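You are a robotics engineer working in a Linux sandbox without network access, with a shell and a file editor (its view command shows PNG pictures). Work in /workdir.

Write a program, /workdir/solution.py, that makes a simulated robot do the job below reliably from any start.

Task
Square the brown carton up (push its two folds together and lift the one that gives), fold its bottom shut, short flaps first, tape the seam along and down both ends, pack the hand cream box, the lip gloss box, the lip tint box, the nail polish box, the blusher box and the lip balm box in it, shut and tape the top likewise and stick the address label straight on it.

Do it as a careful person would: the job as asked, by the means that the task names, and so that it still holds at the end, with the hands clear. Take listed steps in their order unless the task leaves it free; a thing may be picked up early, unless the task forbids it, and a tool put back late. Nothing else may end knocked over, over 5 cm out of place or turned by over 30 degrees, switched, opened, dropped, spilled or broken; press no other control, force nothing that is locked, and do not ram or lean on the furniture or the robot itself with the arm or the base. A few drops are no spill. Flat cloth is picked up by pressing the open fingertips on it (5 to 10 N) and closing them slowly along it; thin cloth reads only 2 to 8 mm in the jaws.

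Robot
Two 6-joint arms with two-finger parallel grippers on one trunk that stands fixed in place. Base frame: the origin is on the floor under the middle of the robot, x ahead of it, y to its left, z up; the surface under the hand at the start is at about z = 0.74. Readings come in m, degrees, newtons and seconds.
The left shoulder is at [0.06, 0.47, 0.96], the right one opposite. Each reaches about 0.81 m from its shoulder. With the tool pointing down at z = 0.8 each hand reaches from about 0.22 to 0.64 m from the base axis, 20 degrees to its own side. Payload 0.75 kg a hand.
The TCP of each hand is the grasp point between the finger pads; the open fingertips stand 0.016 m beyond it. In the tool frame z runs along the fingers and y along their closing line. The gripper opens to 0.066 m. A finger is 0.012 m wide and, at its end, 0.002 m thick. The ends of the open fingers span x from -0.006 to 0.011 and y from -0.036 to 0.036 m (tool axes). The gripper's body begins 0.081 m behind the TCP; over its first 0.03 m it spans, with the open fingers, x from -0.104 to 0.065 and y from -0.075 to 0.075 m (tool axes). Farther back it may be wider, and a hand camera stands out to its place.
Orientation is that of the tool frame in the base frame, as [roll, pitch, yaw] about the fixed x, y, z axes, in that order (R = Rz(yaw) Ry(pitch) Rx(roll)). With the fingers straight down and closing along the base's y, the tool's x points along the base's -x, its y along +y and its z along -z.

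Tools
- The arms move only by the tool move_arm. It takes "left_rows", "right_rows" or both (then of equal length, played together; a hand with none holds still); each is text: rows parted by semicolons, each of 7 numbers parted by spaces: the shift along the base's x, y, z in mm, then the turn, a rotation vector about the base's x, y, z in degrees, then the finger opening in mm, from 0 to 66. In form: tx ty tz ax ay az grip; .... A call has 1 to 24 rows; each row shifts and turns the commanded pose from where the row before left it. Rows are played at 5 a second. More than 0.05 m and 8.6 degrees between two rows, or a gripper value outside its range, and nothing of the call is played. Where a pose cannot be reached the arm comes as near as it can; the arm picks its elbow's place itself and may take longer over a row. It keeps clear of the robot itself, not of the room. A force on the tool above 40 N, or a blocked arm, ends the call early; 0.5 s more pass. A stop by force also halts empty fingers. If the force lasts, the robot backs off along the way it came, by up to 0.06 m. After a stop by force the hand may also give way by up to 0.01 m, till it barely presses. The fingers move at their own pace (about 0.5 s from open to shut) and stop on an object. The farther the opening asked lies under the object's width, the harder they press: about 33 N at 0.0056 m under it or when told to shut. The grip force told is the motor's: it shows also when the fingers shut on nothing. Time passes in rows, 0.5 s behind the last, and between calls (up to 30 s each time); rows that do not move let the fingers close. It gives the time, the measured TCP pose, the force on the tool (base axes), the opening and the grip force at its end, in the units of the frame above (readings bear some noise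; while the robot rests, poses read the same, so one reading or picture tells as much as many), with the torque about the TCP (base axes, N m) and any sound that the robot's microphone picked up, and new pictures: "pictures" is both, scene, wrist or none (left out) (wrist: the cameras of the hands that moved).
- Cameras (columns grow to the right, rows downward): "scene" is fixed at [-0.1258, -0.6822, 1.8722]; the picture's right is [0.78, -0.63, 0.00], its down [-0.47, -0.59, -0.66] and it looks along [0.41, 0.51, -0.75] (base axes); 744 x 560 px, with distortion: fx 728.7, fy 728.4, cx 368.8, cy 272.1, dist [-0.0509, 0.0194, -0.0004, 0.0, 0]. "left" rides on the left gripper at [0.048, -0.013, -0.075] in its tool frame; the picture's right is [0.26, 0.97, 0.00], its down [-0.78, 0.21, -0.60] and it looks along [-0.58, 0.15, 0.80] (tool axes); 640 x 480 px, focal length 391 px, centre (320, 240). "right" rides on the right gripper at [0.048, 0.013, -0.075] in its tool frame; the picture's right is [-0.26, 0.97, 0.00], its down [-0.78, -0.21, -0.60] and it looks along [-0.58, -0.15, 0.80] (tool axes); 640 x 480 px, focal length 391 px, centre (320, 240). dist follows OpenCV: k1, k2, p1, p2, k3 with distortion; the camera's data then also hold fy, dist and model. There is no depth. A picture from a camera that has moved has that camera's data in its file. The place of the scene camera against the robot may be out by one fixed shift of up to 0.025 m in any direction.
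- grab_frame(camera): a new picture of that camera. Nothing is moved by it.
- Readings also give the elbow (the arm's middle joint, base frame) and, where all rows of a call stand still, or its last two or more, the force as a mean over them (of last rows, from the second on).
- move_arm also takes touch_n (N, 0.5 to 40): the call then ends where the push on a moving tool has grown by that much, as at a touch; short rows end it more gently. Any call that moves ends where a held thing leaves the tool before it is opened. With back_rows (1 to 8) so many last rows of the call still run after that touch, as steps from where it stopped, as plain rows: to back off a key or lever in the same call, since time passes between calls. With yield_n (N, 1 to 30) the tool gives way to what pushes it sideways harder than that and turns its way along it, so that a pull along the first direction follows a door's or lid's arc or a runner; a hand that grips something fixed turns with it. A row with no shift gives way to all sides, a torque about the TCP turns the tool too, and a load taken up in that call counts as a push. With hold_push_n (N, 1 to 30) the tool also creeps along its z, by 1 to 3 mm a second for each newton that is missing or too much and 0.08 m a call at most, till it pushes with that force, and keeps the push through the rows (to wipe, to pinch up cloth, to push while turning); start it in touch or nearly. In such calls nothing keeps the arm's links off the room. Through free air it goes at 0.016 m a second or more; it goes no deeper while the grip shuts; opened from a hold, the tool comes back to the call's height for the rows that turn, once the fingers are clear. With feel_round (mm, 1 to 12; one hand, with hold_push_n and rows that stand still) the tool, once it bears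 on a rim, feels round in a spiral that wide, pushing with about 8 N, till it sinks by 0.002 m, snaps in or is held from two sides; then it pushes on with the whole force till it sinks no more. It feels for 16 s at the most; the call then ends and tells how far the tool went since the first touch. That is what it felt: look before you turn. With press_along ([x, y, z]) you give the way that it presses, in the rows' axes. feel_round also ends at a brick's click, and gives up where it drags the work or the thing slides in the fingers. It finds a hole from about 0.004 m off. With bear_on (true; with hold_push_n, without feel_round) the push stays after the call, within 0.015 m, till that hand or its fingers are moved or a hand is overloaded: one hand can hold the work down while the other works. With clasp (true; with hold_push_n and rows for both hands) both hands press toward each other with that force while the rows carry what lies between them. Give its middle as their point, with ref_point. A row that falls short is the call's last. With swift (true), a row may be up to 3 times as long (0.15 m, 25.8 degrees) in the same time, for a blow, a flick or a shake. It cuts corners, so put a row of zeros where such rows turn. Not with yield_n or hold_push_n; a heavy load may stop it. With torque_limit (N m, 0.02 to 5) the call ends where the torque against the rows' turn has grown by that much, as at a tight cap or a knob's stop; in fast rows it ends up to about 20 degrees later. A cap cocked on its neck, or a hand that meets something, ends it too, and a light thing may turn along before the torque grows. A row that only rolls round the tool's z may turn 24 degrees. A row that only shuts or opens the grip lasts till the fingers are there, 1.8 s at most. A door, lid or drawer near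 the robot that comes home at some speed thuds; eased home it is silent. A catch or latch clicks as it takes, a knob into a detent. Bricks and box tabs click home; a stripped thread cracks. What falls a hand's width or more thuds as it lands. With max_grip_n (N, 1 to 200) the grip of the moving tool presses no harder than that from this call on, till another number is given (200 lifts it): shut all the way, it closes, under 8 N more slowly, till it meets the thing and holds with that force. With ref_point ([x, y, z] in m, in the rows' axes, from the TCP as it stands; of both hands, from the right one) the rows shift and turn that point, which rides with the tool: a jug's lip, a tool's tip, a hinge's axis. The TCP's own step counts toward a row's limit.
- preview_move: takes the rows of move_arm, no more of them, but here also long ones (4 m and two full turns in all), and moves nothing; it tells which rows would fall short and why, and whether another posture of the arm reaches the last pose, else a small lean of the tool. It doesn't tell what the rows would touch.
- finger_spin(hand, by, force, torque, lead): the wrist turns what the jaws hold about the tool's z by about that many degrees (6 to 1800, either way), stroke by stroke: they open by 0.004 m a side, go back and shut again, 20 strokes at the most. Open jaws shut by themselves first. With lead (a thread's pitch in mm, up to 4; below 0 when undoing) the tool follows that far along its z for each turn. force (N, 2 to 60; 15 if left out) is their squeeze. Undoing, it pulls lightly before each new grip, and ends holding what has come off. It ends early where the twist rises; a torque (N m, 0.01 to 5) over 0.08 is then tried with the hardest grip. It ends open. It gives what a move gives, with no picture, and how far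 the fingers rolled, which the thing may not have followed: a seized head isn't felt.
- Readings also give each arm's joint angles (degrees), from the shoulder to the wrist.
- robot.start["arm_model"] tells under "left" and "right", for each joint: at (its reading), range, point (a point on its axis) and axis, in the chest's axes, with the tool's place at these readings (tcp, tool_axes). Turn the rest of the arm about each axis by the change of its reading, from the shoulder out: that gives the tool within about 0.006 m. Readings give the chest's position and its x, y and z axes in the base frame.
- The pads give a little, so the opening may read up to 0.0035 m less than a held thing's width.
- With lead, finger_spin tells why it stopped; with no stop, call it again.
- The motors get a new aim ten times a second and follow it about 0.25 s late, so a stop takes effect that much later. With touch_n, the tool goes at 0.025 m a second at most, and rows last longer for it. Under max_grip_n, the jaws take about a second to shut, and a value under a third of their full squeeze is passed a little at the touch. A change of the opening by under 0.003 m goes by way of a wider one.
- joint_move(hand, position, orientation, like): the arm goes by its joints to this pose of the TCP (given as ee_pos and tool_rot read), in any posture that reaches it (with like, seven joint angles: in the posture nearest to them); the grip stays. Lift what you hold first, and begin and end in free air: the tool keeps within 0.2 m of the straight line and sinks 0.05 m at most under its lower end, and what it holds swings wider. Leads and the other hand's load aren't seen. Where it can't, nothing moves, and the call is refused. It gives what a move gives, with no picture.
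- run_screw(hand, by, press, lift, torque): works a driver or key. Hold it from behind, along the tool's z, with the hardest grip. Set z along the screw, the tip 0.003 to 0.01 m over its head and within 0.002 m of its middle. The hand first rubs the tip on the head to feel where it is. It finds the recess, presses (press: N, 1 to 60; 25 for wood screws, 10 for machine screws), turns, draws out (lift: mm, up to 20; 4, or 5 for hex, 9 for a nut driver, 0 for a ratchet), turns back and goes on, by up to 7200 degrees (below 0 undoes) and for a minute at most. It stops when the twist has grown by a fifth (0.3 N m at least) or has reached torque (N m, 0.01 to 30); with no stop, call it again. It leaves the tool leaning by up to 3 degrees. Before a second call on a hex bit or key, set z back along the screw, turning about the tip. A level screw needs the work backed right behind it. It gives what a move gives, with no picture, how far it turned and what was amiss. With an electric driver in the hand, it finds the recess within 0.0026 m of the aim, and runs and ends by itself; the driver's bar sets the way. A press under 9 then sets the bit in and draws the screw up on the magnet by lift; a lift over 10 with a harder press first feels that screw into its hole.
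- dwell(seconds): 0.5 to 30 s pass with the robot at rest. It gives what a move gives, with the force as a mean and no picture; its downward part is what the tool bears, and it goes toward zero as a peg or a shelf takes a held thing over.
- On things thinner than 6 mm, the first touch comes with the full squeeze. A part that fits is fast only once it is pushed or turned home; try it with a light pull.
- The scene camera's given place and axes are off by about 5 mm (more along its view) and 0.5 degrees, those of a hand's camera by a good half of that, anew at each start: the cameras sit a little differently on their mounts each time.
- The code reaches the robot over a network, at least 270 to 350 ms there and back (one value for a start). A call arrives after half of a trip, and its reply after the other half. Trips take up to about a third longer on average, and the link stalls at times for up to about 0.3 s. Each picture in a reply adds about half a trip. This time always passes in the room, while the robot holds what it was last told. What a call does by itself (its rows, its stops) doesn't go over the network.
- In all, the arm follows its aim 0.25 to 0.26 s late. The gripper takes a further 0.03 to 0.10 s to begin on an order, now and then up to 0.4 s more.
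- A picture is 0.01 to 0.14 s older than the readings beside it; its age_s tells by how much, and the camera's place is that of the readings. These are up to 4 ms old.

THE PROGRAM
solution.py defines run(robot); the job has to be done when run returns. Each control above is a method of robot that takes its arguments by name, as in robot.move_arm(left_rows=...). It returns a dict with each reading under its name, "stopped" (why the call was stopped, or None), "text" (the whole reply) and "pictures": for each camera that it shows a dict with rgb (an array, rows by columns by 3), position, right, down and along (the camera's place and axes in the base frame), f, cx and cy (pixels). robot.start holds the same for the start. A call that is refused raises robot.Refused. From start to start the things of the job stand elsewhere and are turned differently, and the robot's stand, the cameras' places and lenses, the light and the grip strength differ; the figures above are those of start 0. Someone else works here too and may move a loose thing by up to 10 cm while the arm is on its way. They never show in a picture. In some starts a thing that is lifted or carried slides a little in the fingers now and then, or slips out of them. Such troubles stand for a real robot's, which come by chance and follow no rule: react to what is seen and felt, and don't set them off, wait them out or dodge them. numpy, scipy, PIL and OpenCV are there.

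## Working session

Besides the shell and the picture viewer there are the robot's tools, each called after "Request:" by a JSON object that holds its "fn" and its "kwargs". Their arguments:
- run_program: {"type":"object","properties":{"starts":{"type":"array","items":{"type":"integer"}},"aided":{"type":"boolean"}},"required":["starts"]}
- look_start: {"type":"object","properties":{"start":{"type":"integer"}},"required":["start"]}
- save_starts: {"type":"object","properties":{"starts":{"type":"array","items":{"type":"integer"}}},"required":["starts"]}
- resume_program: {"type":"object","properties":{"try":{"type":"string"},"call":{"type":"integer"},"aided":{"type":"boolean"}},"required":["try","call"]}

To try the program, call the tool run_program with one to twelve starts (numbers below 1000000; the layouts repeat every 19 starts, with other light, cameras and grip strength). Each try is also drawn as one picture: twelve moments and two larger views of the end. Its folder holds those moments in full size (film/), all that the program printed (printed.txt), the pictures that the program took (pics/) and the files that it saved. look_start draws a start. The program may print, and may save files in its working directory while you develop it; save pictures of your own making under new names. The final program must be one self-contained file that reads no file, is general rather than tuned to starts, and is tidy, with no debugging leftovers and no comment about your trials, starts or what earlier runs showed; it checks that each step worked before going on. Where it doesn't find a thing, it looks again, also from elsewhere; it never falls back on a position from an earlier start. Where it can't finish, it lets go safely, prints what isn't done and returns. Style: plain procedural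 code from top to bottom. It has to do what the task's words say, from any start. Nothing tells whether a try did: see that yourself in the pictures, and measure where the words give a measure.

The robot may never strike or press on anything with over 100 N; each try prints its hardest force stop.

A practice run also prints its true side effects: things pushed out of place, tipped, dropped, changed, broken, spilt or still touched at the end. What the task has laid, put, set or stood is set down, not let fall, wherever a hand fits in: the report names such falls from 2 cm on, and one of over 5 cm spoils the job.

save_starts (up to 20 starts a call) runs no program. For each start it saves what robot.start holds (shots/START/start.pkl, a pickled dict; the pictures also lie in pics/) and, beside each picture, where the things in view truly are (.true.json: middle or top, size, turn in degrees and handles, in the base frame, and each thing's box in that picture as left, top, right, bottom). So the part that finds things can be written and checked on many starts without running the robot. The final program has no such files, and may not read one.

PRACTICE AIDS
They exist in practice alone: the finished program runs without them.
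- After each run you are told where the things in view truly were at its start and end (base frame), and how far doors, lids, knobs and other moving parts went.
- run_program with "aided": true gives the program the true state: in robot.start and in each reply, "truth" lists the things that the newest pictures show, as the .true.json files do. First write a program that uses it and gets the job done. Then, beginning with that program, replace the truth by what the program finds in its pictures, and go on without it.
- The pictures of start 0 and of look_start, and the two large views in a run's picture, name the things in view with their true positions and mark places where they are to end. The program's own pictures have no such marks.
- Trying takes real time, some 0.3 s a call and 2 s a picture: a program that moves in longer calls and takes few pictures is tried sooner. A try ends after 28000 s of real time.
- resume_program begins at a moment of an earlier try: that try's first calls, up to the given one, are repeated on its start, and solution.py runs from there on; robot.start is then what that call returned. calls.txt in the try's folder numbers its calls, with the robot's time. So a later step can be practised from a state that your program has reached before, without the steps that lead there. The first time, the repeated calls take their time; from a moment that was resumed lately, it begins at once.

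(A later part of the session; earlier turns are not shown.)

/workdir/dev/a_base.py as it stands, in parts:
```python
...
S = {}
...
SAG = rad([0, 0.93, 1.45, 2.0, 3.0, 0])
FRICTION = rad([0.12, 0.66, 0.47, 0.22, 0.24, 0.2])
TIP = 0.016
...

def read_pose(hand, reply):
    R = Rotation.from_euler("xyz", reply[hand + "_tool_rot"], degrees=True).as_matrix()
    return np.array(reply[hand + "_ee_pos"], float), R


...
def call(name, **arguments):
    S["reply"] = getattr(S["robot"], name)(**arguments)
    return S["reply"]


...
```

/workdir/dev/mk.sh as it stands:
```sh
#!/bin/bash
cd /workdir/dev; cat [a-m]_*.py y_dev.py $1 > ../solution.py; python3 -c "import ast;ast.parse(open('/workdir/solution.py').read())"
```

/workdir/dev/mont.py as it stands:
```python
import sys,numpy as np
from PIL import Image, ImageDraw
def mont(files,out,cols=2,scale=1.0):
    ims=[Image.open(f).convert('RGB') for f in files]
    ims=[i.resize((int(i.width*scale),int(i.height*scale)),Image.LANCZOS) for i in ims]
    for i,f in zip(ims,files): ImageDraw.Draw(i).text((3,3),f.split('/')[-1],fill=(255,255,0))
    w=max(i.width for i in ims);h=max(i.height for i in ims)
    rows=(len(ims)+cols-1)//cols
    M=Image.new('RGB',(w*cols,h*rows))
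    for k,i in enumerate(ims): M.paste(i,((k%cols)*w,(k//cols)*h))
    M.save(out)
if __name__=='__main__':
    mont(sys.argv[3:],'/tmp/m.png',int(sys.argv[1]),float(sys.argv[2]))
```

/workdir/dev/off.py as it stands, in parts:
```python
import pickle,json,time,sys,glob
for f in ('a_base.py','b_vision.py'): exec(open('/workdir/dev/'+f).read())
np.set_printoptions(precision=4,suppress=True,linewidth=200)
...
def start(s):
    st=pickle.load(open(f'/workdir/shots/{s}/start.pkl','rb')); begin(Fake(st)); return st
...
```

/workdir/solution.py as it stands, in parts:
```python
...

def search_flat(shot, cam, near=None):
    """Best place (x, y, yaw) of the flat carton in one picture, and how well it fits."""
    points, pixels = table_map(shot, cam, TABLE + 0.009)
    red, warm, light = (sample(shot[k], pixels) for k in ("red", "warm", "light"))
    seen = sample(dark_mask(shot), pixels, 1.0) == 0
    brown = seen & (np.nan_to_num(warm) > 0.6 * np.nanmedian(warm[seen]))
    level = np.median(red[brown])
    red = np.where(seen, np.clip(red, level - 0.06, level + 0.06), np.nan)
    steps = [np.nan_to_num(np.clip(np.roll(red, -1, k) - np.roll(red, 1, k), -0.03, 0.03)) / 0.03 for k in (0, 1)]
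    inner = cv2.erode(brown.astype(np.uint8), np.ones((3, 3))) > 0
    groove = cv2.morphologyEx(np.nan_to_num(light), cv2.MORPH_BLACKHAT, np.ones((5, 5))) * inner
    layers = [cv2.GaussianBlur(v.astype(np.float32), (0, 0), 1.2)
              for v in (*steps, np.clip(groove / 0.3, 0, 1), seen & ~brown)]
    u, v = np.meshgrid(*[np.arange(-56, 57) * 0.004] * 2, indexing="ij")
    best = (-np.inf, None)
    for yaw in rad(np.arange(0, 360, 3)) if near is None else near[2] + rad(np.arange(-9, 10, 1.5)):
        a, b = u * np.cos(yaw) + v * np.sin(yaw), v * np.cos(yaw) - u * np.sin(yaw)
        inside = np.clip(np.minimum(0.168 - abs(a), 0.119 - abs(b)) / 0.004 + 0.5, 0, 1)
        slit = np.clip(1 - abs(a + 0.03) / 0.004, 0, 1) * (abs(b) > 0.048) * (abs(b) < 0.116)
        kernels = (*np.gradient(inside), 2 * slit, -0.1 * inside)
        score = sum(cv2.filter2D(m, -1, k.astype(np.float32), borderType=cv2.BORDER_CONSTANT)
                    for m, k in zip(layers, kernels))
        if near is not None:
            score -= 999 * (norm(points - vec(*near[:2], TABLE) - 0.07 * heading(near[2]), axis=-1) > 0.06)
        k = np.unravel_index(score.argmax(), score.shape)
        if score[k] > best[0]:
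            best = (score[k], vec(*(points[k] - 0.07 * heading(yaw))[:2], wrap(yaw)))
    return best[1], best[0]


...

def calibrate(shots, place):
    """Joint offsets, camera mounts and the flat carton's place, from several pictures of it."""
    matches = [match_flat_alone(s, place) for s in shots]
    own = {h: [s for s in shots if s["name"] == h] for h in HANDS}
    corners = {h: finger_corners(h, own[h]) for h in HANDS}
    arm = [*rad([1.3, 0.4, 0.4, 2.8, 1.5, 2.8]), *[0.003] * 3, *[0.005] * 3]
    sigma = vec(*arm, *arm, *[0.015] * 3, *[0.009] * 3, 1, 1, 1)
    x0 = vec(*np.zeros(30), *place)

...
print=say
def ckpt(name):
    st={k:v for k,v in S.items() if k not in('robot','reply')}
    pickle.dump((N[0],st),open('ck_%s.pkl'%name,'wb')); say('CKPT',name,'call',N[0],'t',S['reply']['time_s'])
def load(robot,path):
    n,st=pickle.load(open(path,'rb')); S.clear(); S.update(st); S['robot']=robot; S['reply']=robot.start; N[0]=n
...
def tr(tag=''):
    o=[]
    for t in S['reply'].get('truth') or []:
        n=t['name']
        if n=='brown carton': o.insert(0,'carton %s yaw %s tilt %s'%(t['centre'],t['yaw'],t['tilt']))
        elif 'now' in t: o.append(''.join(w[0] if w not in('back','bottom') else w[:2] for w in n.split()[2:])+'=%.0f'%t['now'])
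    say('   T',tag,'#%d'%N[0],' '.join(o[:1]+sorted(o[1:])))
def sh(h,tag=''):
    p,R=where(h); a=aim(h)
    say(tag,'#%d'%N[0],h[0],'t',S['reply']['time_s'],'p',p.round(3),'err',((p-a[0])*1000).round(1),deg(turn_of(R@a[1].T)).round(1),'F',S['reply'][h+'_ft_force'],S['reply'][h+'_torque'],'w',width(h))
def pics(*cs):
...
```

```bash
cd /workdir; R=$(ls -d runs/* | tail -1); cat $R/out.txt; ls $R; python3 dev/mont.py 4 0.7 $(ls $R/p0*.png | tail -n +12)
```

```text
Traceback (most recent call last):
  File "solution.py", line 723, in run
    main()
    ~~~~^^
  File "solution.py", line 731, in main
    survey(); ckpt('cal')
    ~~~~~~^^
  File "solution.py", line 655, in survey
    scene = snap("scene")
  File "solution.py", line 321, in snap
    return shot_of(name, last if name in (last.get("pictures") or {}) else call("grab_frame", camera=name))
  File "solution.py", line 315, in shot_of
    "q": {h: read_joints(h, reply) for h in HANDS}, "width": {h: reply[h + "_width"] for h in HANDS}}
             ~~~~~~~~~~~^^^^^^^^^^
  File "solution.py", line 133, in read_joints
    q = rad(np.delete(reply[hand + "_joint angles"], 2)) * JOINT_SIGN[hand]
                      ~~~~~^^^^^^^^^^^^^^^^^^^^^^^^
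KeyError: 'left_joint angles'

calls.txt
ck_end.pkl
film
film.png
log.pkl
out.txt
p003_scene.png
pics
printed.txt
solution.pyTraceback (most recent call last):
  File "/workdir/dev/mont.py", line 13, in <module>
    mont(sys.argv[3:],'/tmp/m.png',int(sys.argv[1]),float(sys.argv[2]))
    ~~~~^^^^^^^^^^^^^^^^^^^^^^^^^^^^^^^^^^^^^^^^^^^^^^^^^^^^^^^^^^^^^^^
  File "/workdir/dev/mont.py", line 7, in mont
    w=max(i.width for i in ims);h=max(i.height for i in ims)
ValueError: max() iterable argument is empty
```

```bash
cd /workdir/dev; python3 - <<'E'
s=open('a_base.py').read()
s=s.replace('''    S["reply"] = getattr(S["robot"], name)(**arguments)
    return S["reply"]''','''    """Call a control. Readings that its reply lacks are kept from the one before."""
    S["reply"] = {**S["reply"], "pictures": {}, **getattr(S["robot"], name)(**arguments)}
    return S["reply"]''')
open('a_base.py','w').write(s)
E
cat > mock.py <<'E'
"""kinematic mock: python3 mock.py <start> [ckpt.pkl]  runs ../solution.py in /tmp/mock"""
import sys,os,pickle,json,numpy as np,runpy,shutil
from scipy.spatial.transform import Rotation as Rot
os.makedirs('/tmp/mock',exist_ok=True); os.chdir('/tmp/mock')
if os.path.exists('out.txt'): os.remove('out.txt')
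G={}; exec(compile(open('/workdir/solution.py').read(),'/workdir/solution.py','exec'),G)
st=pickle.load(open(f'/workdir/shots/{sys.argv[1]}/start.pkl','rb'))
class Refused(Exception): pass
class Mock:
    Refused=Refused
    def __init__(s):
        s.start=st; s.cmd={h:G['read_pose'](h,st) for h in G['HANDS']}; s.q={h:G['read_joints'](h,st) for h in G['HANDS']}; s.t=0; s.w={h:0.066 for h in s.q}
        s.truth=json.load(open(f'/workdir/shots/{sys.argv[1]}/pics/000_scene.true.json'))['things']; s.trace=[]
    def rep(s,pics=()):
        r={'stopped':None,'text':'','time_s':round(s.t,1),'truth':s.truth,'pictures':{c:st['pictures'][c] for c in pics}}
        for h in s.q:
            q=s.q[h]+G['sag'](h,s.q[h])-G['FRICTION']*G['S']['drag'][h]; p,R=G['fk'](h,q)
            r[h+'_ee_pos']=list(p); r[h+'_tool_rot']=list(Rot.from_matrix(R).as_euler('xyz',degrees=True)); r[h+'_joint angles']=list(np.insert(np.degrees(q*G['JOINT_SIGN'][h]),2,0))
            r[h+'_width']=s.w[h]; r[h+'_ft_force']=[0,0,0]; r[h+'_torque']=[0,0,0]; r[h+'_grip_force']=0
        return r
    def move_arm(s,pictures=None,**a):
        hs=[h for h in s.q if h+'_rows' in a]; rows={h:[np.array(x.split(),float) for x in a[h+'_rows'].split(';')] for h in hs}
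        assert len({len(v) for v in rows.values()})==1 and len(rows[hs[0]])<=24
        for k in range(len(rows[hs[0]])):
            for h in hs:
                v=rows[h][k]; assert 0<=v[6]<=66.001
                p,R=s.cmd[h]; s.cmd[h]=(p+v[:3]/1000,Rot.from_rotvec(v[3:6],degrees=True).as_matrix()@R); s.w[h]=v[6]/1000
                q=G['ik'](h,*s.cmd[h],s.q[h],slack=0.1)
                if q is None: G['say']('MOCK unreachable',h,s.cmd[h][0])
                else: s.q[h]=q
            s.t+=0.2; s.trace.append((G['N'][0]+1,dict(s.q),dict(s.w)))
        s.t+=0.9
        return s.rep({None:(),'scene':('scene',),'wrist':hs,'both':hs+['scene']}[pictures])
    def joint_move(s,hand,position,orientation,like):
        s.cmd[hand]=(np.array(position),Rot.from_euler('xyz',orientation,degrees=True).as_matrix()); s.q[hand]=G['ik'](hand,*s.cmd[hand],np.radians(np.delete(like,2))*G['JOINT_SIGN'][hand],slack=0.1); s.t+=2.5
        return s.rep()
    def grab_frame(s,camera): return {'text':'','stopped':None,'pictures':{camera:st['pictures'][camera]},'truth':s.truth}
    def dwell(s,seconds): s.t+=seconds; return s.rep()
m=Mock(); G['MOCK']=True
if len(sys.argv)>2:
    n,ck=pickle.load(open(sys.argv[2],'rb')); m.cmd=dict(ck['command']); m.q={h:G['ik'](h,*m.cmd[h],ck['q'][h],slack=0.2) for h in m.q}; m.t=1
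    G['S'].update(ck); m.start=m.rep()
else:
    t=[t for t in m.truth if t['name']=='brown carton'][0]; pl=np.array([*t['centre'][:2],np.radians(t['yaw'])])
    G['calibrate']=lambda shots,place:({},pl,[])
    G['search_flat']=lambda *a:(pl,100)
G['run'](m); print(open('out.txt').read())
E
./mk.sh x1.py; python3 mock.py 11
```

```text
carton at [ 0.466   0.104  -1.5882] -91.0 []
CKPT cal call 15 t 48.2
left [0. 0. 0. 0. 0. 0.] [0. 0. 0. 0. 0. 0.]
right [0. 0. 0. 0. 0. 0.] [0. 0. 0. 0. 0. 0.]
{'left': array([-20.,  25.,  96., -29.,  54.,  87.]), 'right': array([ 29.,  28.,  91.,  28.,  52., -76.])}
 #18 l t 55.9 p [0.468 0.229 0.756] err [-0.1  0.  -0.1] [ 0.  0. -0.] F [0, 0, 0] [0, 0, 0] w 0.066
 #18 r t 55.9 p [ 0.461 -0.161  0.756] err [-0.1 -0.1 -0.1] [-0.  0.  0.] F [0, 0, 0] [0, 0, 0] w 0.066
   T  #18 carton [0.466, 0.104, 0.742] yaw -91.0 tilt 0 babof=0 baw=178 fbof=0 lbof=0 lw=2 rbof=-0 rw=2
CKPT down call 18 t 55.9
 #19 l t 57.8 p [0.468 0.212 0.756] err [-0.1  0.1 -0.1] [ 0.  0. -0.] F [0, 0, 0] [0, 0, 0] w 0.066
 #19 r t 57.8 p [ 0.462 -0.134  0.756] err [-0.1 -0.1 -0.1] [-0.  0.  0.] F [0, 0, 0] [0, 0, 0] w 0.066
   T  #19 carton [0.466, 0.104, 0.742] yaw -91.0 tilt 0 babof=0 baw=178 fbof=0 lbof=0 lw=2 rbof=-0 rw=2
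 #20 l t 59.9 p [0.468 0.212 0.756] err [-0.1  0.1 -0.1] [ 0.  0. -0.] F [0, 0, 0] [0, 0, 0] w 0.066
 #20 r t 59.9 p [ 0.462 -0.13   0.787] err [-0.2 -0.1 -0.2] [-0.  0.  0.] F [0, 0, 0] [0, 0, 0] w 0.066
   T  #20 carton [0.466, 0.104, 0.742] yaw -91.0 tilt 0 babof=0 baw=178 fbof=0 lbof=0 lw=2 rbof=-0 rw=2
 #21 l t 62.0 p [0.468 0.212 0.756] err [-0.1  0.1 -0.1] [ 0.  0. -0.] F [0, 0, 0] [0, 0, 0] w 0.066
 #21 r t 62.0 p [ 0.462 -0.111  0.83 ] err [-0.1 -0.1 -0.1] [-0.  0.  0.] F [0, 0, 0] [0, 0, 0] w 0.066
   T  #21 carton [0.466, 0.104, 0.742] yaw -91.0 tilt 0 babof=0 baw=178 fbof=0 lbof=0 lw=2 rbof=-0 rw=2
 #22 l t 64.1 p [0.468 0.212 0.756] err [-0.1  0.1 -0.1] [ 0.  0. -0.] F [0, 0, 0] [0, 0, 0] w 0.066
 #22 r t 64.1 p [ 0.463 -0.079  0.864] err [-0.1 -0.  -0.1] [-0.  0.  0.] F [0, 0, 0] [0, 0, 0] w 0.066
   T  #22 carton [0.466, 0.104, 0.742] yaw -91.0 tilt 0 babof=0 baw=178 fbof=0 lbof=0 lw=2 rbof=-0 rw=2
CKPT half call 22 t 64.1
 #23 r t 66.0 p [ 0.463 -0.079  0.864] err [-0.1 -0.  -0.1] [-0.  0.  0.] F [0, 0, 0] [0, 0, 0] w 0.066
   T left off #23 carton [0.466, 0.104, 0.742] yaw -91.0 tilt 0 babof=0 baw=178 fbof=0 lbof=0 lw=2 rbof=-0 rw=2
   T right off #24 carton [0.466, 0.104, 0.742] yaw -91.0 tilt 0 babof=0 baw=178 fbof=0 lbof=0 lw=2 rbof=-0 rw=2
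CKPT end call 24 t 67.5
```

```bash
cd /workdir; ls; ls dev runs; cat dev/a_base.py
```

```text
dev
pics
runs
shots
solution.py
start0
tab.py
dev:
a_base.py
b_vision.py
c_survey.py
cal1.pkl
cal1.py
cal2.py
e1.py
e2.py
e3.py
fit1.py
fit1b.py
fit1c.py
fit2.py
kin0.py
lib0.py
lib1.py
mk.sh
mock.py
mont.py
off.py
ov1.py
ov2.py
ov3.py
t1.py
t2.py
tips.py
vis.py
x1.py
y_dev.py

runs:
002_start1
003_start0
004_start0
005_start11
005_start2
006_start11
import cv2
import numpy as np
from scipy.ndimage import map_coordinates
from scipy.spatial.transform import Rotation

TABLE = 0.74
HANDS = ("left", "right")
SIDE = {"left": 1.0, "right": -1.0}
EX, EY, EZ = np.eye(3)
rad, deg, norm = np.radians, np.degrees, np.linalg.norm

# What the program knows at the moment: last reply, commands, calibration, things.
S = {}


class Unfinished(Exception):
    """A step did not work out and cannot be made good."""


# ---------------------------------------------------------------- geometry

def vec(*v):
    return np.array(v, float)


def unit(v):
    return np.asarray(v, float) / norm(v)


def wrap(a):
    return (a + np.pi) % (2 * np.pi) - np.pi


def turn(v):
    return Rotation.from_rotvec(v).as_matrix()


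def turn_of(R):
    return Rotation.from_matrix(R).as_rotvec()


def rot_y(a):
    c, s = np.cos(a), np.sin(a)
    return np.array([[c, 0, s], [0, 1, 0], [-s, 0, c]])


def rot_z(a):
    c, s = np.cos(a), np.sin(a)
    return np.array([[c, -s, 0], [s, c, 0], [0, 0, 1]])


def heading(a):
    return vec(np.cos(a), np.sin(a), 0)


def bearing(v):
    return np.arctan2(v[1], v[0])


def tool(z, x=None, y=None):
    """Tool axes with the fingers along z and either x or y as near as may be to the one given."""
    z = unit(z)
    x = unit(np.cross(y, z)) if x is None else unit(x - z * np.dot(x, z))
    return np.column_stack([x, np.cross(z, x), z])


# ---------------------------------------------------------------- arm model

SHOULDER = {h: vec(0.06, 0.47 * SIDE[h], 0.96) for h in HANDS}
JOINT_SIGN = {"left": vec(-1, 1, 1, -1, 1, -1), "right": np.ones(6)}
LIMITS = rad([[-170, 170], [-100, 67], [24, 172], [-168, 168], [-100, 121], [-168, 168]])
UPPER_ARM, FOREARM, HAND = vec(0.0595, 0, 0.3), 0.3, 0.1997
SAG = rad([0, 0.93, 1.45, 2.0, 3.0, 0])
FRICTION = rad([0.12, 0.66, 0.47, 0.22, 0.24, 0.2])
TIP = 0.016


def chain(hand, q):
    """TCP, tool axes, and a point on and the direction of each joint's axis."""
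    base = rot_z(q[0])
    upper = base @ rot_y(q[1])
    fore = upper @ rot_y(q[2])
    rolled = fore @ rot_z(q[3])
    R = rolled @ rot_y(q[4]) @ rot_z(q[5])
    elbow = SHOULDER[hand] + upper @ UPPER_ARM
    wrist = elbow + FOREARM * fore[:, 2]
    points = np.array([SHOULDER[hand], SHOULDER[hand], elbow, wrist, wrist, wrist])
    axes = np.array([EZ, base[:, 1], base[:, 1], fore[:, 2], rolled[:, 1], R[:, 2]])
    return wrist + HAND * R[:, 2], R, points, axes


def fk(hand, q):
    return chain(hand, q)[:2]


def postures(hand, p, R, slack=0.0):
    """All joint angles within the limits that put the tool at p, R."""
    w = p - HAND * R[:, 2] - SHOULDER[hand]
    upper = norm(UPPER_ARM)
    c = (w @ w - upper ** 2 - FOREARM ** 2) / (2 * upper * FOREARM)
    if abs(c) > 1:
        return []
    bend, crook = np.arccos(c), np.arctan2(UPPER_ARM[0], UPPER_ARM[2])
    lift = np.arctan2(norm(w[:2]), w[2]) - crook
    lift -= np.arctan2(FOREARM * np.sin(bend), upper + FOREARM * c)
    M = (rot_z(bearing(w)) @ rot_y(lift + bend + crook)).T @ R
    found = [vec(bearing(w), lift, bend + crook, np.arctan2(s * M[1, 2], s * M[0, 2]),
                 s * np.arccos(np.clip(M[2, 2], -1, 1)), np.arctan2(s * M[2, 1], -s * M[2, 0]))
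             for s in (1, -1)]
    return [q for q in found if np.all(q > LIMITS[:, 0] - slack) and np.all(q < LIMITS[:, 1] + slack)]


def ik(hand, p, R, near, slack=0.0):
    return min(postures(hand, p, R, slack), key=lambda q: np.abs(q - near).sum(), default=None)


def sag(hand, q):
    """How far each joint hangs beyond its command under the arm's own weight."""
    p, R, points, axes = chain(hand, q)
    masses = ((points[2], 1.0, 2), (points[3], 1.0, 3), (p - 0.1 * R[:, 2], 0.8, 6))
    load = np.zeros(6)
    for at, mass, joints in masses:
        load[:joints] -= mass * np.cross(axes, at - points)[:joints, 2]
    return SAG * load


def read_pose(hand, reply):
    R = Rotation.from_euler("xyz", reply[hand + "_tool_rot"], degrees=True).as_matrix()
    return np.array(reply[hand + "_ee_pos"], float), R


def read_joints(hand, reply):
    q = rad(np.delete(reply[hand + "_joint angles"], 2)) * JOINT_SIGN[hand]
    finer = ik(hand, *read_pose(hand, reply), q, slack=1.0)
    return finer if finer is not None and np.abs(finer - q).max() < 0.01 else q


def joints(hand):
    return read_joints(hand, S["reply"]) + S["offset"][hand]


def where(hand):
    """The tool's true pose, by the last reading and the calibration."""
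    return fk(hand, joints(hand))


def aim(hand):
    """The pose the tool was last sent to."""
    return fk(hand, S["q"][hand])


def width(hand):
    return S["reply"][hand + "_width"]


# ---------------------------------------------------------------- motion

def call(name, **arguments):
    """Call a control. Readings that its reply lacks are kept from the one before."""
    S["reply"] = {**S["reply"], "pictures": {}, **getattr(S["robot"], name)(**arguments)}
    return S["reply"]


def command_pose(hand, q):
    """The command that brings the joints to q in spite of offset, sag and friction."""
    drag = np.clip(S["drag"][hand] + (q - S["q"][hand]) / rad(0.25), -1, 1)
    S["drag"][hand], S["q"][hand] = drag, q
    return fk(hand, q - S["offset"][hand] - sag(hand, q) + FRICTION * drag)


def row_text(hand, q, grip):
    (p0, R0), (p1, R1) = S["command"][hand], command_pose(hand, q)
    shift, swing = p1 - p0, turn_of(R1 @ R0.T)
    shift *= min(1, 0.0495 / max(norm(shift), 1e-9))
    swing *= min(1, rad(8.5) / max(norm(swing), 1e-9))
    S["command"][hand], S["grip"][hand] = (p0 + shift, turn(swing) @ R0), grip
    return " ".join("%.3f" % v for v in (*shift * 1000, *deg(swing), grip * 1000))


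def take_stop(hands):
    """After a stop the robot's command is the measured pose."""
    for h in hands:
        S["command"][h], S["q"][h], S["drag"][h] = read_pose(h, S["reply"]), joints(h), np.zeros(6)


def play(tracks, pictures=None, **options):
    """Play a list of (joints, opening) for each hand. False if the robot stopped on the way."""
    count = max(len(t) for t in tracks.values())
    for start in range(0, count, 24):
        span = range(start, min(start + 24, count))
        rows = {h + "_rows": ";".join(row_text(h, *t[min(k, len(t) - 1)]) for k in span)
                for h, t in tracks.items()}
        if pictures and span[-1] == count - 1:
            rows["pictures"] = pictures
        if call("move_arm", **rows, **options)["stopped"]:
            take_stop(tracks)
            return False
    return True


def between(a, b, t):
    return a[0] + (b[0] - a[0]) * t, turn(turn_of(b[1] @ a[1].T) * t) @ a[1]


def rows_needed(a, b, speed):
    angle = deg(norm(turn_of(b[1] @ a[1].T)))
    return int(np.ceil(max(norm(b[0] - a[0]) / (speed * 0.2), angle / min(7.0, speed * 60), 1)))


def track_through(hand, poses, q):
    """Joint angles along the poses without a change of posture, or None."""
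    track = []
    for p, R in poses:
        nxt = ik(hand, p, R, q, slack=rad(1))
        if nxt is None or np.abs(nxt - q).max() > 1.2:
            return None
        track.append(nxt)
        q = nxt
    return track


def move(paths, speed=0.1, grip=None, rest=0, **options):
    """Move the hands in step, in straight lines through their lists of poses."""
    last = {h: aim(h) for h in paths}
    poses = {h: [] for h in paths}
    for k in range(max(len(p) for p in paths.values())):
        goal = {h: p[min(k, len(p) - 1)] for h, p in paths.items()}
        count = max(rows_needed(last[h], goal[h], speed) for h in paths)
        for h in paths:
            poses[h] += [between(last[h], goal[h], (i + 1) / count) for i in range(count)]
        last = goal
    tracks = {}
    for h in paths:
        track = track_through(h, poses[h] + poses[h][-1:] * rest, S["q"][h])
        if track is None:
            raise Unfinished("the %s hand cannot reach %s" % (h, np.round(last[h][0], 2)))
        opening = (grip or {}).get(h, S["grip"][h])
        tracks[h] = [(q, opening) for q in track]
    return play(tracks, **options)


def go(hand, p, R=None, speed=0.1, grip=None, **options):
    goal = (np.asarray(p, float), aim(hand)[1] if R is None else R)
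    return move({hand: [goal]}, speed, None if grip is None else {hand: grip}, **options)


def set_grip(hand, opening, rest=2, **options):
    return play({hand: [(S["q"][hand], opening)] * (1 + rest)}, **options)


def joint_line(hand, q0, q1, step=0.04):
    count = max(1, int(np.abs(q1 - q0).max() / rad(14)))
    while True:
        track = [q0 + (q1 - q0) * k / count for k in range(count + 1)]
        poses = [fk(hand, q) for q in track]
        if all(norm(b[0] - a[0]) < step and norm(turn_of(b[1] @ a[1].T)) < rad(7.3)
               for a, b in zip(poses, poses[1:])):
            return track[1:]
        count += 1 + count // 10


def swing(goals, grip=None, rest=0, **options):
    """Move the hands by their joints, in straight lines through their lists of postures."""
    tracks = {}
    for h, stations in goals.items():
        track = [S["q"][h]]
        for q in stations:
            track += joint_line(h, track[-1], q)
        opening = (grip or {}).get(h, S["grip"][h])
        tracks[h] = [(q, opening) for q in track[1:] + track[-1:] * rest]
    return play(tracks, **options)


def jump(hand, q):
    """Let the robot find its own way to a posture; this also makes its command known."""
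    before = {key: S[key][hand] for key in ("q", "drag")}
    p, R = command_pose(hand, q)
    try:
        call("joint_move", hand=hand, position=p.tolist(),
             orientation=Rotation.from_matrix(R).as_euler("xyz", degrees=True).tolist(),
             like=np.insert(deg(q * JOINT_SIGN[hand]), 2, 0).tolist())
    except S["robot"].Refused:
        S["q"][hand], S["drag"][hand] = before["q"], before["drag"]
        return False
    S["command"][hand] = p, R
    if S["reply"]["stopped"]:
        take_stop([hand])
    return not S["reply"]["stopped"]


def begin(robot):
    S.clear()
    S.update(robot=robot, reply=robot.start, command={}, q={}, drag={},
             grip={h: 0.066 for h in HANDS}, offset={h: np.zeros(6) for h in HANDS},
             mount={c: np.zeros(6) for c in HANDS + ("scene",)})
    take_stop(HANDS)
```

```bash
cd /workdir; cat dev/b_vision.py
```

```text
# ---------------------------------------------------------------- cameras

CAMERA_AT = {h: vec(0.0483, -0.0128 * SIDE[h], -0.075) for h in HANDS}
CAMERA_AXES = {h: tool(vec(-0.577, 0.153 * SIDE[h], 0.802), x=vec(0.256 * SIDE[h], 0.967, 0)) for h in HANDS}
FINGER_CORNERS = np.array([[0.008, -0.0337, TIP], [0.008, 0.0337, TIP]])


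def shot_of(name, reply):
    """A picture with what is needed to tell later where its camera truly was."""
    picture = reply["pictures"][name]
    u, _, v = np.linalg.svd(np.column_stack([picture[k] for k in ("right", "down", "along")]))
    rgb = np.asarray(picture["rgb"])
    logs = np.log(cv2.GaussianBlur(rgb.astype(np.float32), (0, 0), 0.9) + 2)
    shot = {"name": name, "rgb": rgb, "at": np.array(picture["position"], float), "axes": u @ v,
            "f": vec(picture["f"], picture.get("fy", picture["f"])), "centre": vec(picture["cx"], picture["cy"]),
            "dist": np.array(picture.get("dist", np.zeros(5)), float), "light": logs.mean(2),
            "red": logs[..., 0] - 1.3 * logs[..., 1] + 0.3 * logs[..., 2], "warm": logs[..., 0] - logs[..., 2],
            "q": {h: read_joints(h, reply) for h in HANDS}, "width": {h: reply[h + "_width"] for h in HANDS}}
    return shot


def snap(name):
    last = S["reply"]
    return shot_of(name, last if name in (last.get("pictures") or {}) else call("grab_frame", camera=name))


def camera(shot, offset=None, mount=None):
    """The true place and axes of a picture's camera, with its lens."""
    name = shot["name"]
    mount = S["mount"][name] if mount is None else mount
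    if name == "scene":
        at, axes = shot["at"] + mount[:3], turn(mount[3:]) @ shot["axes"]
    else:
        p0, R0 = fk(name, shot["q"][name])
        p1, R1 = fk(name, shot["q"][name] + (S["offset"][name] if offset is None else offset))
        at = p1 + R1 @ (R0.T @ (shot["at"] - p0) + mount[:3])
        axes = R1 @ turn(mount[3:]) @ R0.T @ shot["axes"]
    return {"at": at, "axes": axes, "f": shot["f"], "centre": shot["centre"], "dist": shot["dist"]}


def project(cam, points):
    d = (np.asarray(points) - cam["at"]) @ cam["axes"]
    xy = d[..., :2] / np.maximum(d[..., 2:], 1e-3)
    r2 = np.minimum((xy ** 2).sum(-1, keepdims=True), 1.5)
    return cam["centre"] + cam["f"] * xy * (1 + cam["dist"][0] * r2 + cam["dist"][1] * r2 ** 2)


def on_level(cam, pixels, z):
    """Where the rays through these pixels meet the level plane at height z."""
    xy = (np.asarray(pixels, float) - cam["centre"]) / cam["f"]
    xy = xy / (1 + cam["dist"][0] * (xy ** 2).sum(-1, keepdims=True))
    rays = np.concatenate([xy, np.ones_like(xy[..., :1])], -1) @ cam["axes"].T
    return cam["at"] + rays * (z - cam["at"][2]) / rays[..., 2:]


def sample(image, pixels, outside=np.nan):
    return map_coordinates(image, [pixels[..., 1], pixels[..., 0]], order=1, cval=outside, output=np.float32)


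def view_pose(hand, eye, target, roll=0.0):
    """Tool pose that has the camera at eye and the target in the clear part of its picture."""
    along = unit(target - eye)
    outward = heading(bearing(eye - SHOULDER[hand]) + roll)
    R = tool(along, y=outward + 0.5 * EZ) @ turn(-0.13 * EX) @ CAMERA_AXES[hand].T
    return eye - R @ CAMERA_AT[hand], R


def dark_mask(shot):
    """Pixels that show the robot, the floor or other large dark and colourless things."""
    if "dark" not in shot:
        level = np.percentile(shot["light"], 85)
        dark = (shot["light"] < level - 1.5) | ((shot["light"] < level - 0.75) & (shot["warm"] < 0.33))
        size = 5 if shot["name"] == "scene" else 11
        dark = cv2.morphologyEx(dark.astype(np.uint8), cv2.MORPH_OPEN, np.ones((size, size)))
        shot["dark"] = cv2.dilate(dark, np.ones((5, 5))).astype(np.float32)
    return shot["dark"]


def least_squares(residuals, x, sigma, x0=None, steps=4):
    """Gauss-Newton with a Cauchy loss on the residuals and a normal prior around x0."""
    x0 = x.copy() if x0 is None else x0
    free = np.nonzero(sigma > 0)[0]
    for _ in range(steps):
        r = residuals(x)
        J = np.column_stack([(residuals(x + np.eye(len(x))[k] * 1e-5) - r) / 1e-5 for k in free])
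        w = 1 / (1 + r ** 2)
        H = J.T @ (J * w[:, None]) + np.diag(sigma[free] ** -2.0)
        x = x.copy()
        x[free] -= np.linalg.solve(H, J.T @ (w * r) + (x - x0)[free] / sigma[free] ** 2)
    return x


# ---------------------------------------------------------------- the carton as twelve boards

LONG, SHORT, DEEP, FLAP, BOARD = 0.2, 0.14, 0.096, 0.072, 0.003
FLAT = rad(2.4)


def boards(p, R, shear, flaps):
    """Centres, axes and half sizes of the four walls, the bottom flaps and the top flaps.

    p is the middle of the inner face of the front wall. In R, x runs along that wall to the
    fold that gives, y from bottom to top and z into the carton. Each four go front, right,
    back, left; a flap's angle is 0 in line with its wall and 90 degrees when shut."""
    up = vec(np.cos(shear), 0, np.sin(shear))
    corner = [-LONG / 2 * EX, LONG / 2 * EX, LONG / 2 * EX + SHORT * up, -LONG / 2 * EX + SHORT * up]
    centres, axes, halves = np.zeros((12, 3)), np.zeros((12, 3, 3)), np.zeros((12, 3))
    for k, along in enumerate((EX, up, -EX, -up)):
        inward = vec(-along[2], 0, along[0])
        length, hinge = ((LONG, DEEP / 2), (SHORT, DEEP / 2 - 0.0035))[k % 2]
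        centres[k] = corner[k] + along * length / 2 - inward * BOARD / 2
        axes[k], halves[k] = (along, EY, inward), (length / 2, DEEP / 2, BOARD / 2)
        for n, end in ((k + 4, -EY), (k + 8, EY)):
            c, s = np.cos(flaps[n - 4]), np.sin(flaps[n - 4])
            out = end * c + inward * s
            centres[n] = centres[k] + end * hinge + out * FLAP / 2
            axes[n], halves[n] = (along, out, inward * c - end * s), (length / 2 - BOARD, FLAP / 2, BOARD / 2)
    return p + centres @ R.T, axes @ R.T, halves


def flat_carton(x, y, yaw):
    return boards(vec(x, y, TABLE + BOARD), rot_z(yaw), FLAT, np.zeros(8))


def first_hit(boxes, eye, points):
    """How far along the way from eye to each point (1 is the point) a box is first met."""
    centres, axes, halves = boxes
    start = np.einsum("bij,bj->bi", axes, eye - centres)[:, None]
    way = (points - eye) @ axes.transpose(0, 2, 1) + 1e-12
    a, b = (-halves[:, None] - start) / way, (halves[:, None] - start) / way
    enter, leave = np.minimum(a, b).max(2), np.maximum(a, b).min(2)
    return np.where((enter < leave) & (leave > 0), enter, np.inf).min(0)


def edge_samples(halves, spacing):
    """Points on the edges of boxes, in each box's own axes: box, point, direction."""
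    rows = []
    for k, half in enumerate(halves):
        for i in range(3):
            count = int(2 * half[i] / spacing)
            for a in (-1, 1):
                for b in (-1, 1):
                    for t in (np.arange(count) + 0.5) / max(count, 1) * 2 - 1:
                        rows.append([k, *np.roll([t, a, b], i) * half, i])
    rows = np.array(rows)
    return rows[:, 0].astype(int), rows[:, 1:4], rows[:, 4].astype(int)


def on_boxes(boxes, index, local):
    return boxes[0][index] + np.einsum("ni,nij->nj", local, boxes[1][index])


def outline(boxes, cam, spacing=0.009):
    """Edge points that lie on the boxes' outline in a picture, with the outward normals there."""
    index, local, axis = edge_samples(boxes[2], spacing)
    points = on_boxes(boxes, index, local)
    out = np.cross(points - cam["at"], boxes[1][index, axis])
    out /= norm(out, axis=1)[:, None] + 1e-12
    free = [np.isinf(first_hit(boxes, cam["at"], points + out * d)) for d in (2e-4, -2e-4)]
    out[free[1]] *= -1
    keep = (free[0] ^ free[1]) & np.isinf(first_hit(boxes, cam["at"], points + out * 0.004))
    keep &= (points - cam["at"]) @ cam["axes"][:, 2] > 0.03
    return index[keep], local[keep], points[keep], boxes[1][index, axis][keep], out[keep]


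def profiles(images, cam, points, along, out, reach):
    """Pixels of edge points, unit normals there, and each image sampled along those normals."""
    pixels = project(cam, points)
    t = project(cam, points + along * 1e-4) - pixels
    t /= norm(t, axis=1)[:, None] + 1e-12
    n = t[:, ::-1] * (1, -1)
    n *= np.where(((project(cam, points + out * 1e-4) - pixels) * n).sum(1) < 0, -1, 1)[:, None]
    steps = np.arange(-reach - 3, reach + 4)
    grid = (pixels[:, None, None] + n[:, None, None] * steps[None, :, None, None]
            + t[:, None, None] * np.array([-3, -1, 1, 3])[None, None, :, None])
    return pixels, n, [sample(image, grid).mean(2) for image in images]


def peaks(score):
    """Sub-pixel place (from the middle) and height of the highest value in each row."""
    score = np.nan_to_num(score)
    rows, k = np.arange(len(score)), np.clip(score.argmax(1), 1, score.shape[1] - 2)
    a, b, c = score[rows, k - 1], score[rows, k], score[rows, k + 1]
    return k + np.clip((a - c) / np.minimum(2 * (a - 2 * b + c), -1e-9), -0.5, 0.5) - score.shape[1] // 2, b


def fall(values):
    """How much the values drop across each place of their rows, three places in from the ends."""
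    return (values[:, 1:-5] + values[:, 2:-4] - values[:, 4:-2] - values[:, 5:-1]) / 2


def flat_matches(shot, cam, boxes, reach):
    """Points of the flat carton's outline and slits, and the lines in the picture they lie on."""
    index, local, points, along, out = outline(boxes, cam)
    own = np.nanmedian(sample(shot["red"], project(cam, on_boxes(boxes, index, local * 0.5))))
    red = np.clip(shot["red"], own - 0.05, own + 0.015)
    pixels, n, (red, dark) = profiles((red, dark_mask(shot)), cam, points, along, out, reach)
    shift, height = peaks(fall(red) * (dark[:, :-6] + dark[:, 6:] == 0))
    good = height > 0.009
    slit_index = np.repeat([6, 10], 10)
    slit_local = np.tile(np.linspace([0.1, -0.028, 0], [0.1, 0.028, 0], 10), (2, 1))
    axes = boxes[1][slit_index]
    slit_pixels, m, (light,) = profiles((shot["light"],), cam, on_boxes(boxes, slit_index, slit_local),
                                        axes[:, 1], axes[:, 0], reach + 2)
    slit_shift, depth = peaks(np.minimum(light[:, :-10], light[:, 10:]) - light[:, 5:-5])
    deep = depth > 0.12
    normals = np.vstack([n[good], m[deep]])
    found = np.vstack([(pixels + n * shift[:, None])[good], (slit_pixels + m * slit_shift[:, None])[deep]])
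    return (np.concatenate([index[good], slit_index[deep]]), np.vstack([local[good], slit_local[deep]]),
            normals, (found * normals).sum(1))


def misfit(cam, boxes, match):
    index, local, normals, offsets = match
    return (project(cam, on_boxes(boxes, index, local)) * normals).sum(1) - offsets


# ---------------------------------------------------------------- finding the flat carton, calibrating

def table_map(shot, cam, z, cell=0.004):
    """Grid of points over the table, and their pixels in a picture."""
    x, y = np.meshgrid(np.arange(0.08, 0.84, cell), np.arange(-0.5, 0.56, cell), indexing="ij")
    points = np.stack([x, y, np.full_like(x, z)], -1)
    pixels = project(cam, points)
    pixels[(points - cam["at"]) @ cam["axes"][:, 2] < 0.03] = -9
    return points, pixels


def search_flat(shot, cam, near=None):
    """Best place (x, y, yaw) of the flat carton in one picture, and how well it fits."""
    points, pixels = table_map(shot, cam, TABLE + 0.009)
    red, warm, light = (sample(shot[k], pixels) for k in ("red", "warm", "light"))
    seen = sample(dark_mask(shot), pixels, 1.0) == 0
    brown = seen & (np.nan_to_num(warm) > 0.6 * np.nanmedian(warm[seen]))
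    level = np.median(red[brown])
    red = np.where(seen, np.clip(red, level - 0.06, level + 0.06), np.nan)
    steps = [np.nan_to_num(np.clip(np.roll(red, -1, k) - np.roll(red, 1, k), -0.03, 0.03)) / 0.03 for k in (0, 1)]
    inner = cv2.erode(brown.astype(np.uint8), np.ones((3, 3))) > 0
    groove = cv2.morphologyEx(np.nan_to_num(light), cv2.MORPH_BLACKHAT, np.ones((5, 5))) * inner
    layers = [cv2.GaussianBlur(v.astype(np.float32), (0, 0), 1.2)
              for v in (*steps, np.clip(groove / 0.3, 0, 1), seen & ~brown)]
    u, v = np.meshgrid(*[np.arange(-56, 57) * 0.004] * 2, indexing="ij")
    best = (-np.inf, None)
    for yaw in rad(np.arange(0, 360, 3)) if near is None else near[2] + rad(np.arange(-9, 10, 1.5)):
        a, b = u * np.cos(yaw) + v * np.sin(yaw), v * np.cos(yaw) - u * np.sin(yaw)
        inside = np.clip(np.minimum(0.168 - abs(a), 0.119 - abs(b)) / 0.004 + 0.5, 0, 1)
        slit = np.clip(1 - abs(a + 0.03) / 0.004, 0, 1) * (abs(b) > 0.048) * (abs(b) < 0.116)
        kernels = (*np.gradient(inside), 2 * slit, -0.1 * inside)
        score = sum(cv2.filter2D(m, -1, k.astype(np.float32), borderType=cv2.BORDER_CONSTANT)
                    for m, k in zip(layers, kernels))
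        if near is not None:
            score -= 999 * (norm(points - vec(*near[:2], TABLE) - 0.07 * heading(near[2]), axis=-1) > 0.06)
        k = np.unravel_index(score.argmax(), score.shape)
        if score[k] > best[0]:
            best = (score[k], vec(*(points[k] - 0.07 * heading(yaw))[:2], wrap(yaw)))
    return best[1], best[0]


def match_flat_alone(shot, near):
    """Match the flat carton in one picture whose camera may be a few degrees off."""
    cam = camera(shot)
    boxes = flat_carton(*search_flat(shot, cam, near)[0])
    x, middle = np.zeros(6), boxes[0].mean(0)

    def shifted(x):
        return dict(cam, at=middle + turn(x[3:]) @ (cam["at"] - middle) + x[:3], axes=turn(x[3:]) @ cam["axes"])

    for reach in (12, 8, 5, 3):
        match = flat_matches(shot, shifted(x), boxes, reach)
        x = least_squares(lambda x: misfit(shifted(x), boxes, match) / (reach / 4), x,
                          vec(0.006, 0.006, 0.006, 0.03, 0.03, 0.03), np.zeros(6), 2)
    return match


def finger_corners(hand, shots):
    """Pixels of the two open fingertips' upper corners; the fingers are dark in all pictures."""
    light = np.max([s["light"] for s in shots], 0)
    cam, (p, R) = camera(shots[0]), fk(hand, shots[0]["q"][hand] + S["offset"][hand])
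    corners = []
    for guess, side in zip(project(cam, p + FINGER_CORNERS @ R.T).astype(int), (1, -1)):
        patch = np.exp(light[guess[1] - 40:guess[1] + 40, guess[0] - 40:guess[0] + 40])
        rows, columns = np.nonzero(patch < np.mean(np.percentile(patch, [5, 60])))
        k = np.argmax(columns * side * (1.0 if side == SIDE[hand] else 0.3) - rows)
        corners.append(guess - 40 + (columns[k], rows[k]))
    return np.array(corners, float)


def calibrate(shots, place):
    """Joint offsets, camera mounts and the flat carton's place, from several pictures of it."""
    matches = [match_flat_alone(s, place) for s in shots]
    own = {h: [s for s in shots if s["name"] == h] for h in HANDS}
    corners = {h: finger_corners(h, own[h]) for h in HANDS}
    arm = [*rad([1.3, 0.4, 0.4, 2.8, 1.5, 2.8]), *[0.003] * 3, *[0.005] * 3]
    sigma = vec(*arm, *arm, *[0.015] * 3, *[0.009] * 3, 1, 1, 1)
    x0 = vec(*np.zeros(30), *place)

    def parts(x):
        return {"left": (x[:6], x[6:12]), "right": (x[12:18], x[18:24]), "scene": (None, x[24:30])}

    def residuals(x, scale):
        boxes, part = flat_carton(*x[30:]), parts(x)
        r = [misfit(camera(s, *part[s["name"]]), boxes, m) / scale for s, m in zip(shots, matches)]
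        for h in HANDS:
            p, R = fk(h, own[h][0]["q"][h] + part[h][0])
            seen = project(camera(own[h][0], *part[h]), p + FINGER_CORNERS @ R.T)
            r.append(np.tile((seen - corners[h]).ravel() / (2 * scale), 12))
        return np.concatenate(r)

    x = x0
    for scale in (20, 8, 3):
        x = least_squares(lambda x: residuals(x, scale), x, sigma, x0, 2)
    for reach in (5, 3):
        matches = [flat_matches(s, camera(s, *parts(x)[s["name"]]), flat_carton(*x[30:]), reach) for s in shots]
        x = least_squares(lambda x: residuals(x, 1.5), x, sigma, x0, 2)
    fits = [np.sum(abs(misfit(camera(s, *parts(x)[s["name"]]), flat_carton(*x[30:]), m)) < 1.5)
            for s, m in zip(shots, matches)]
    return parts(x), x[30:], fits
```

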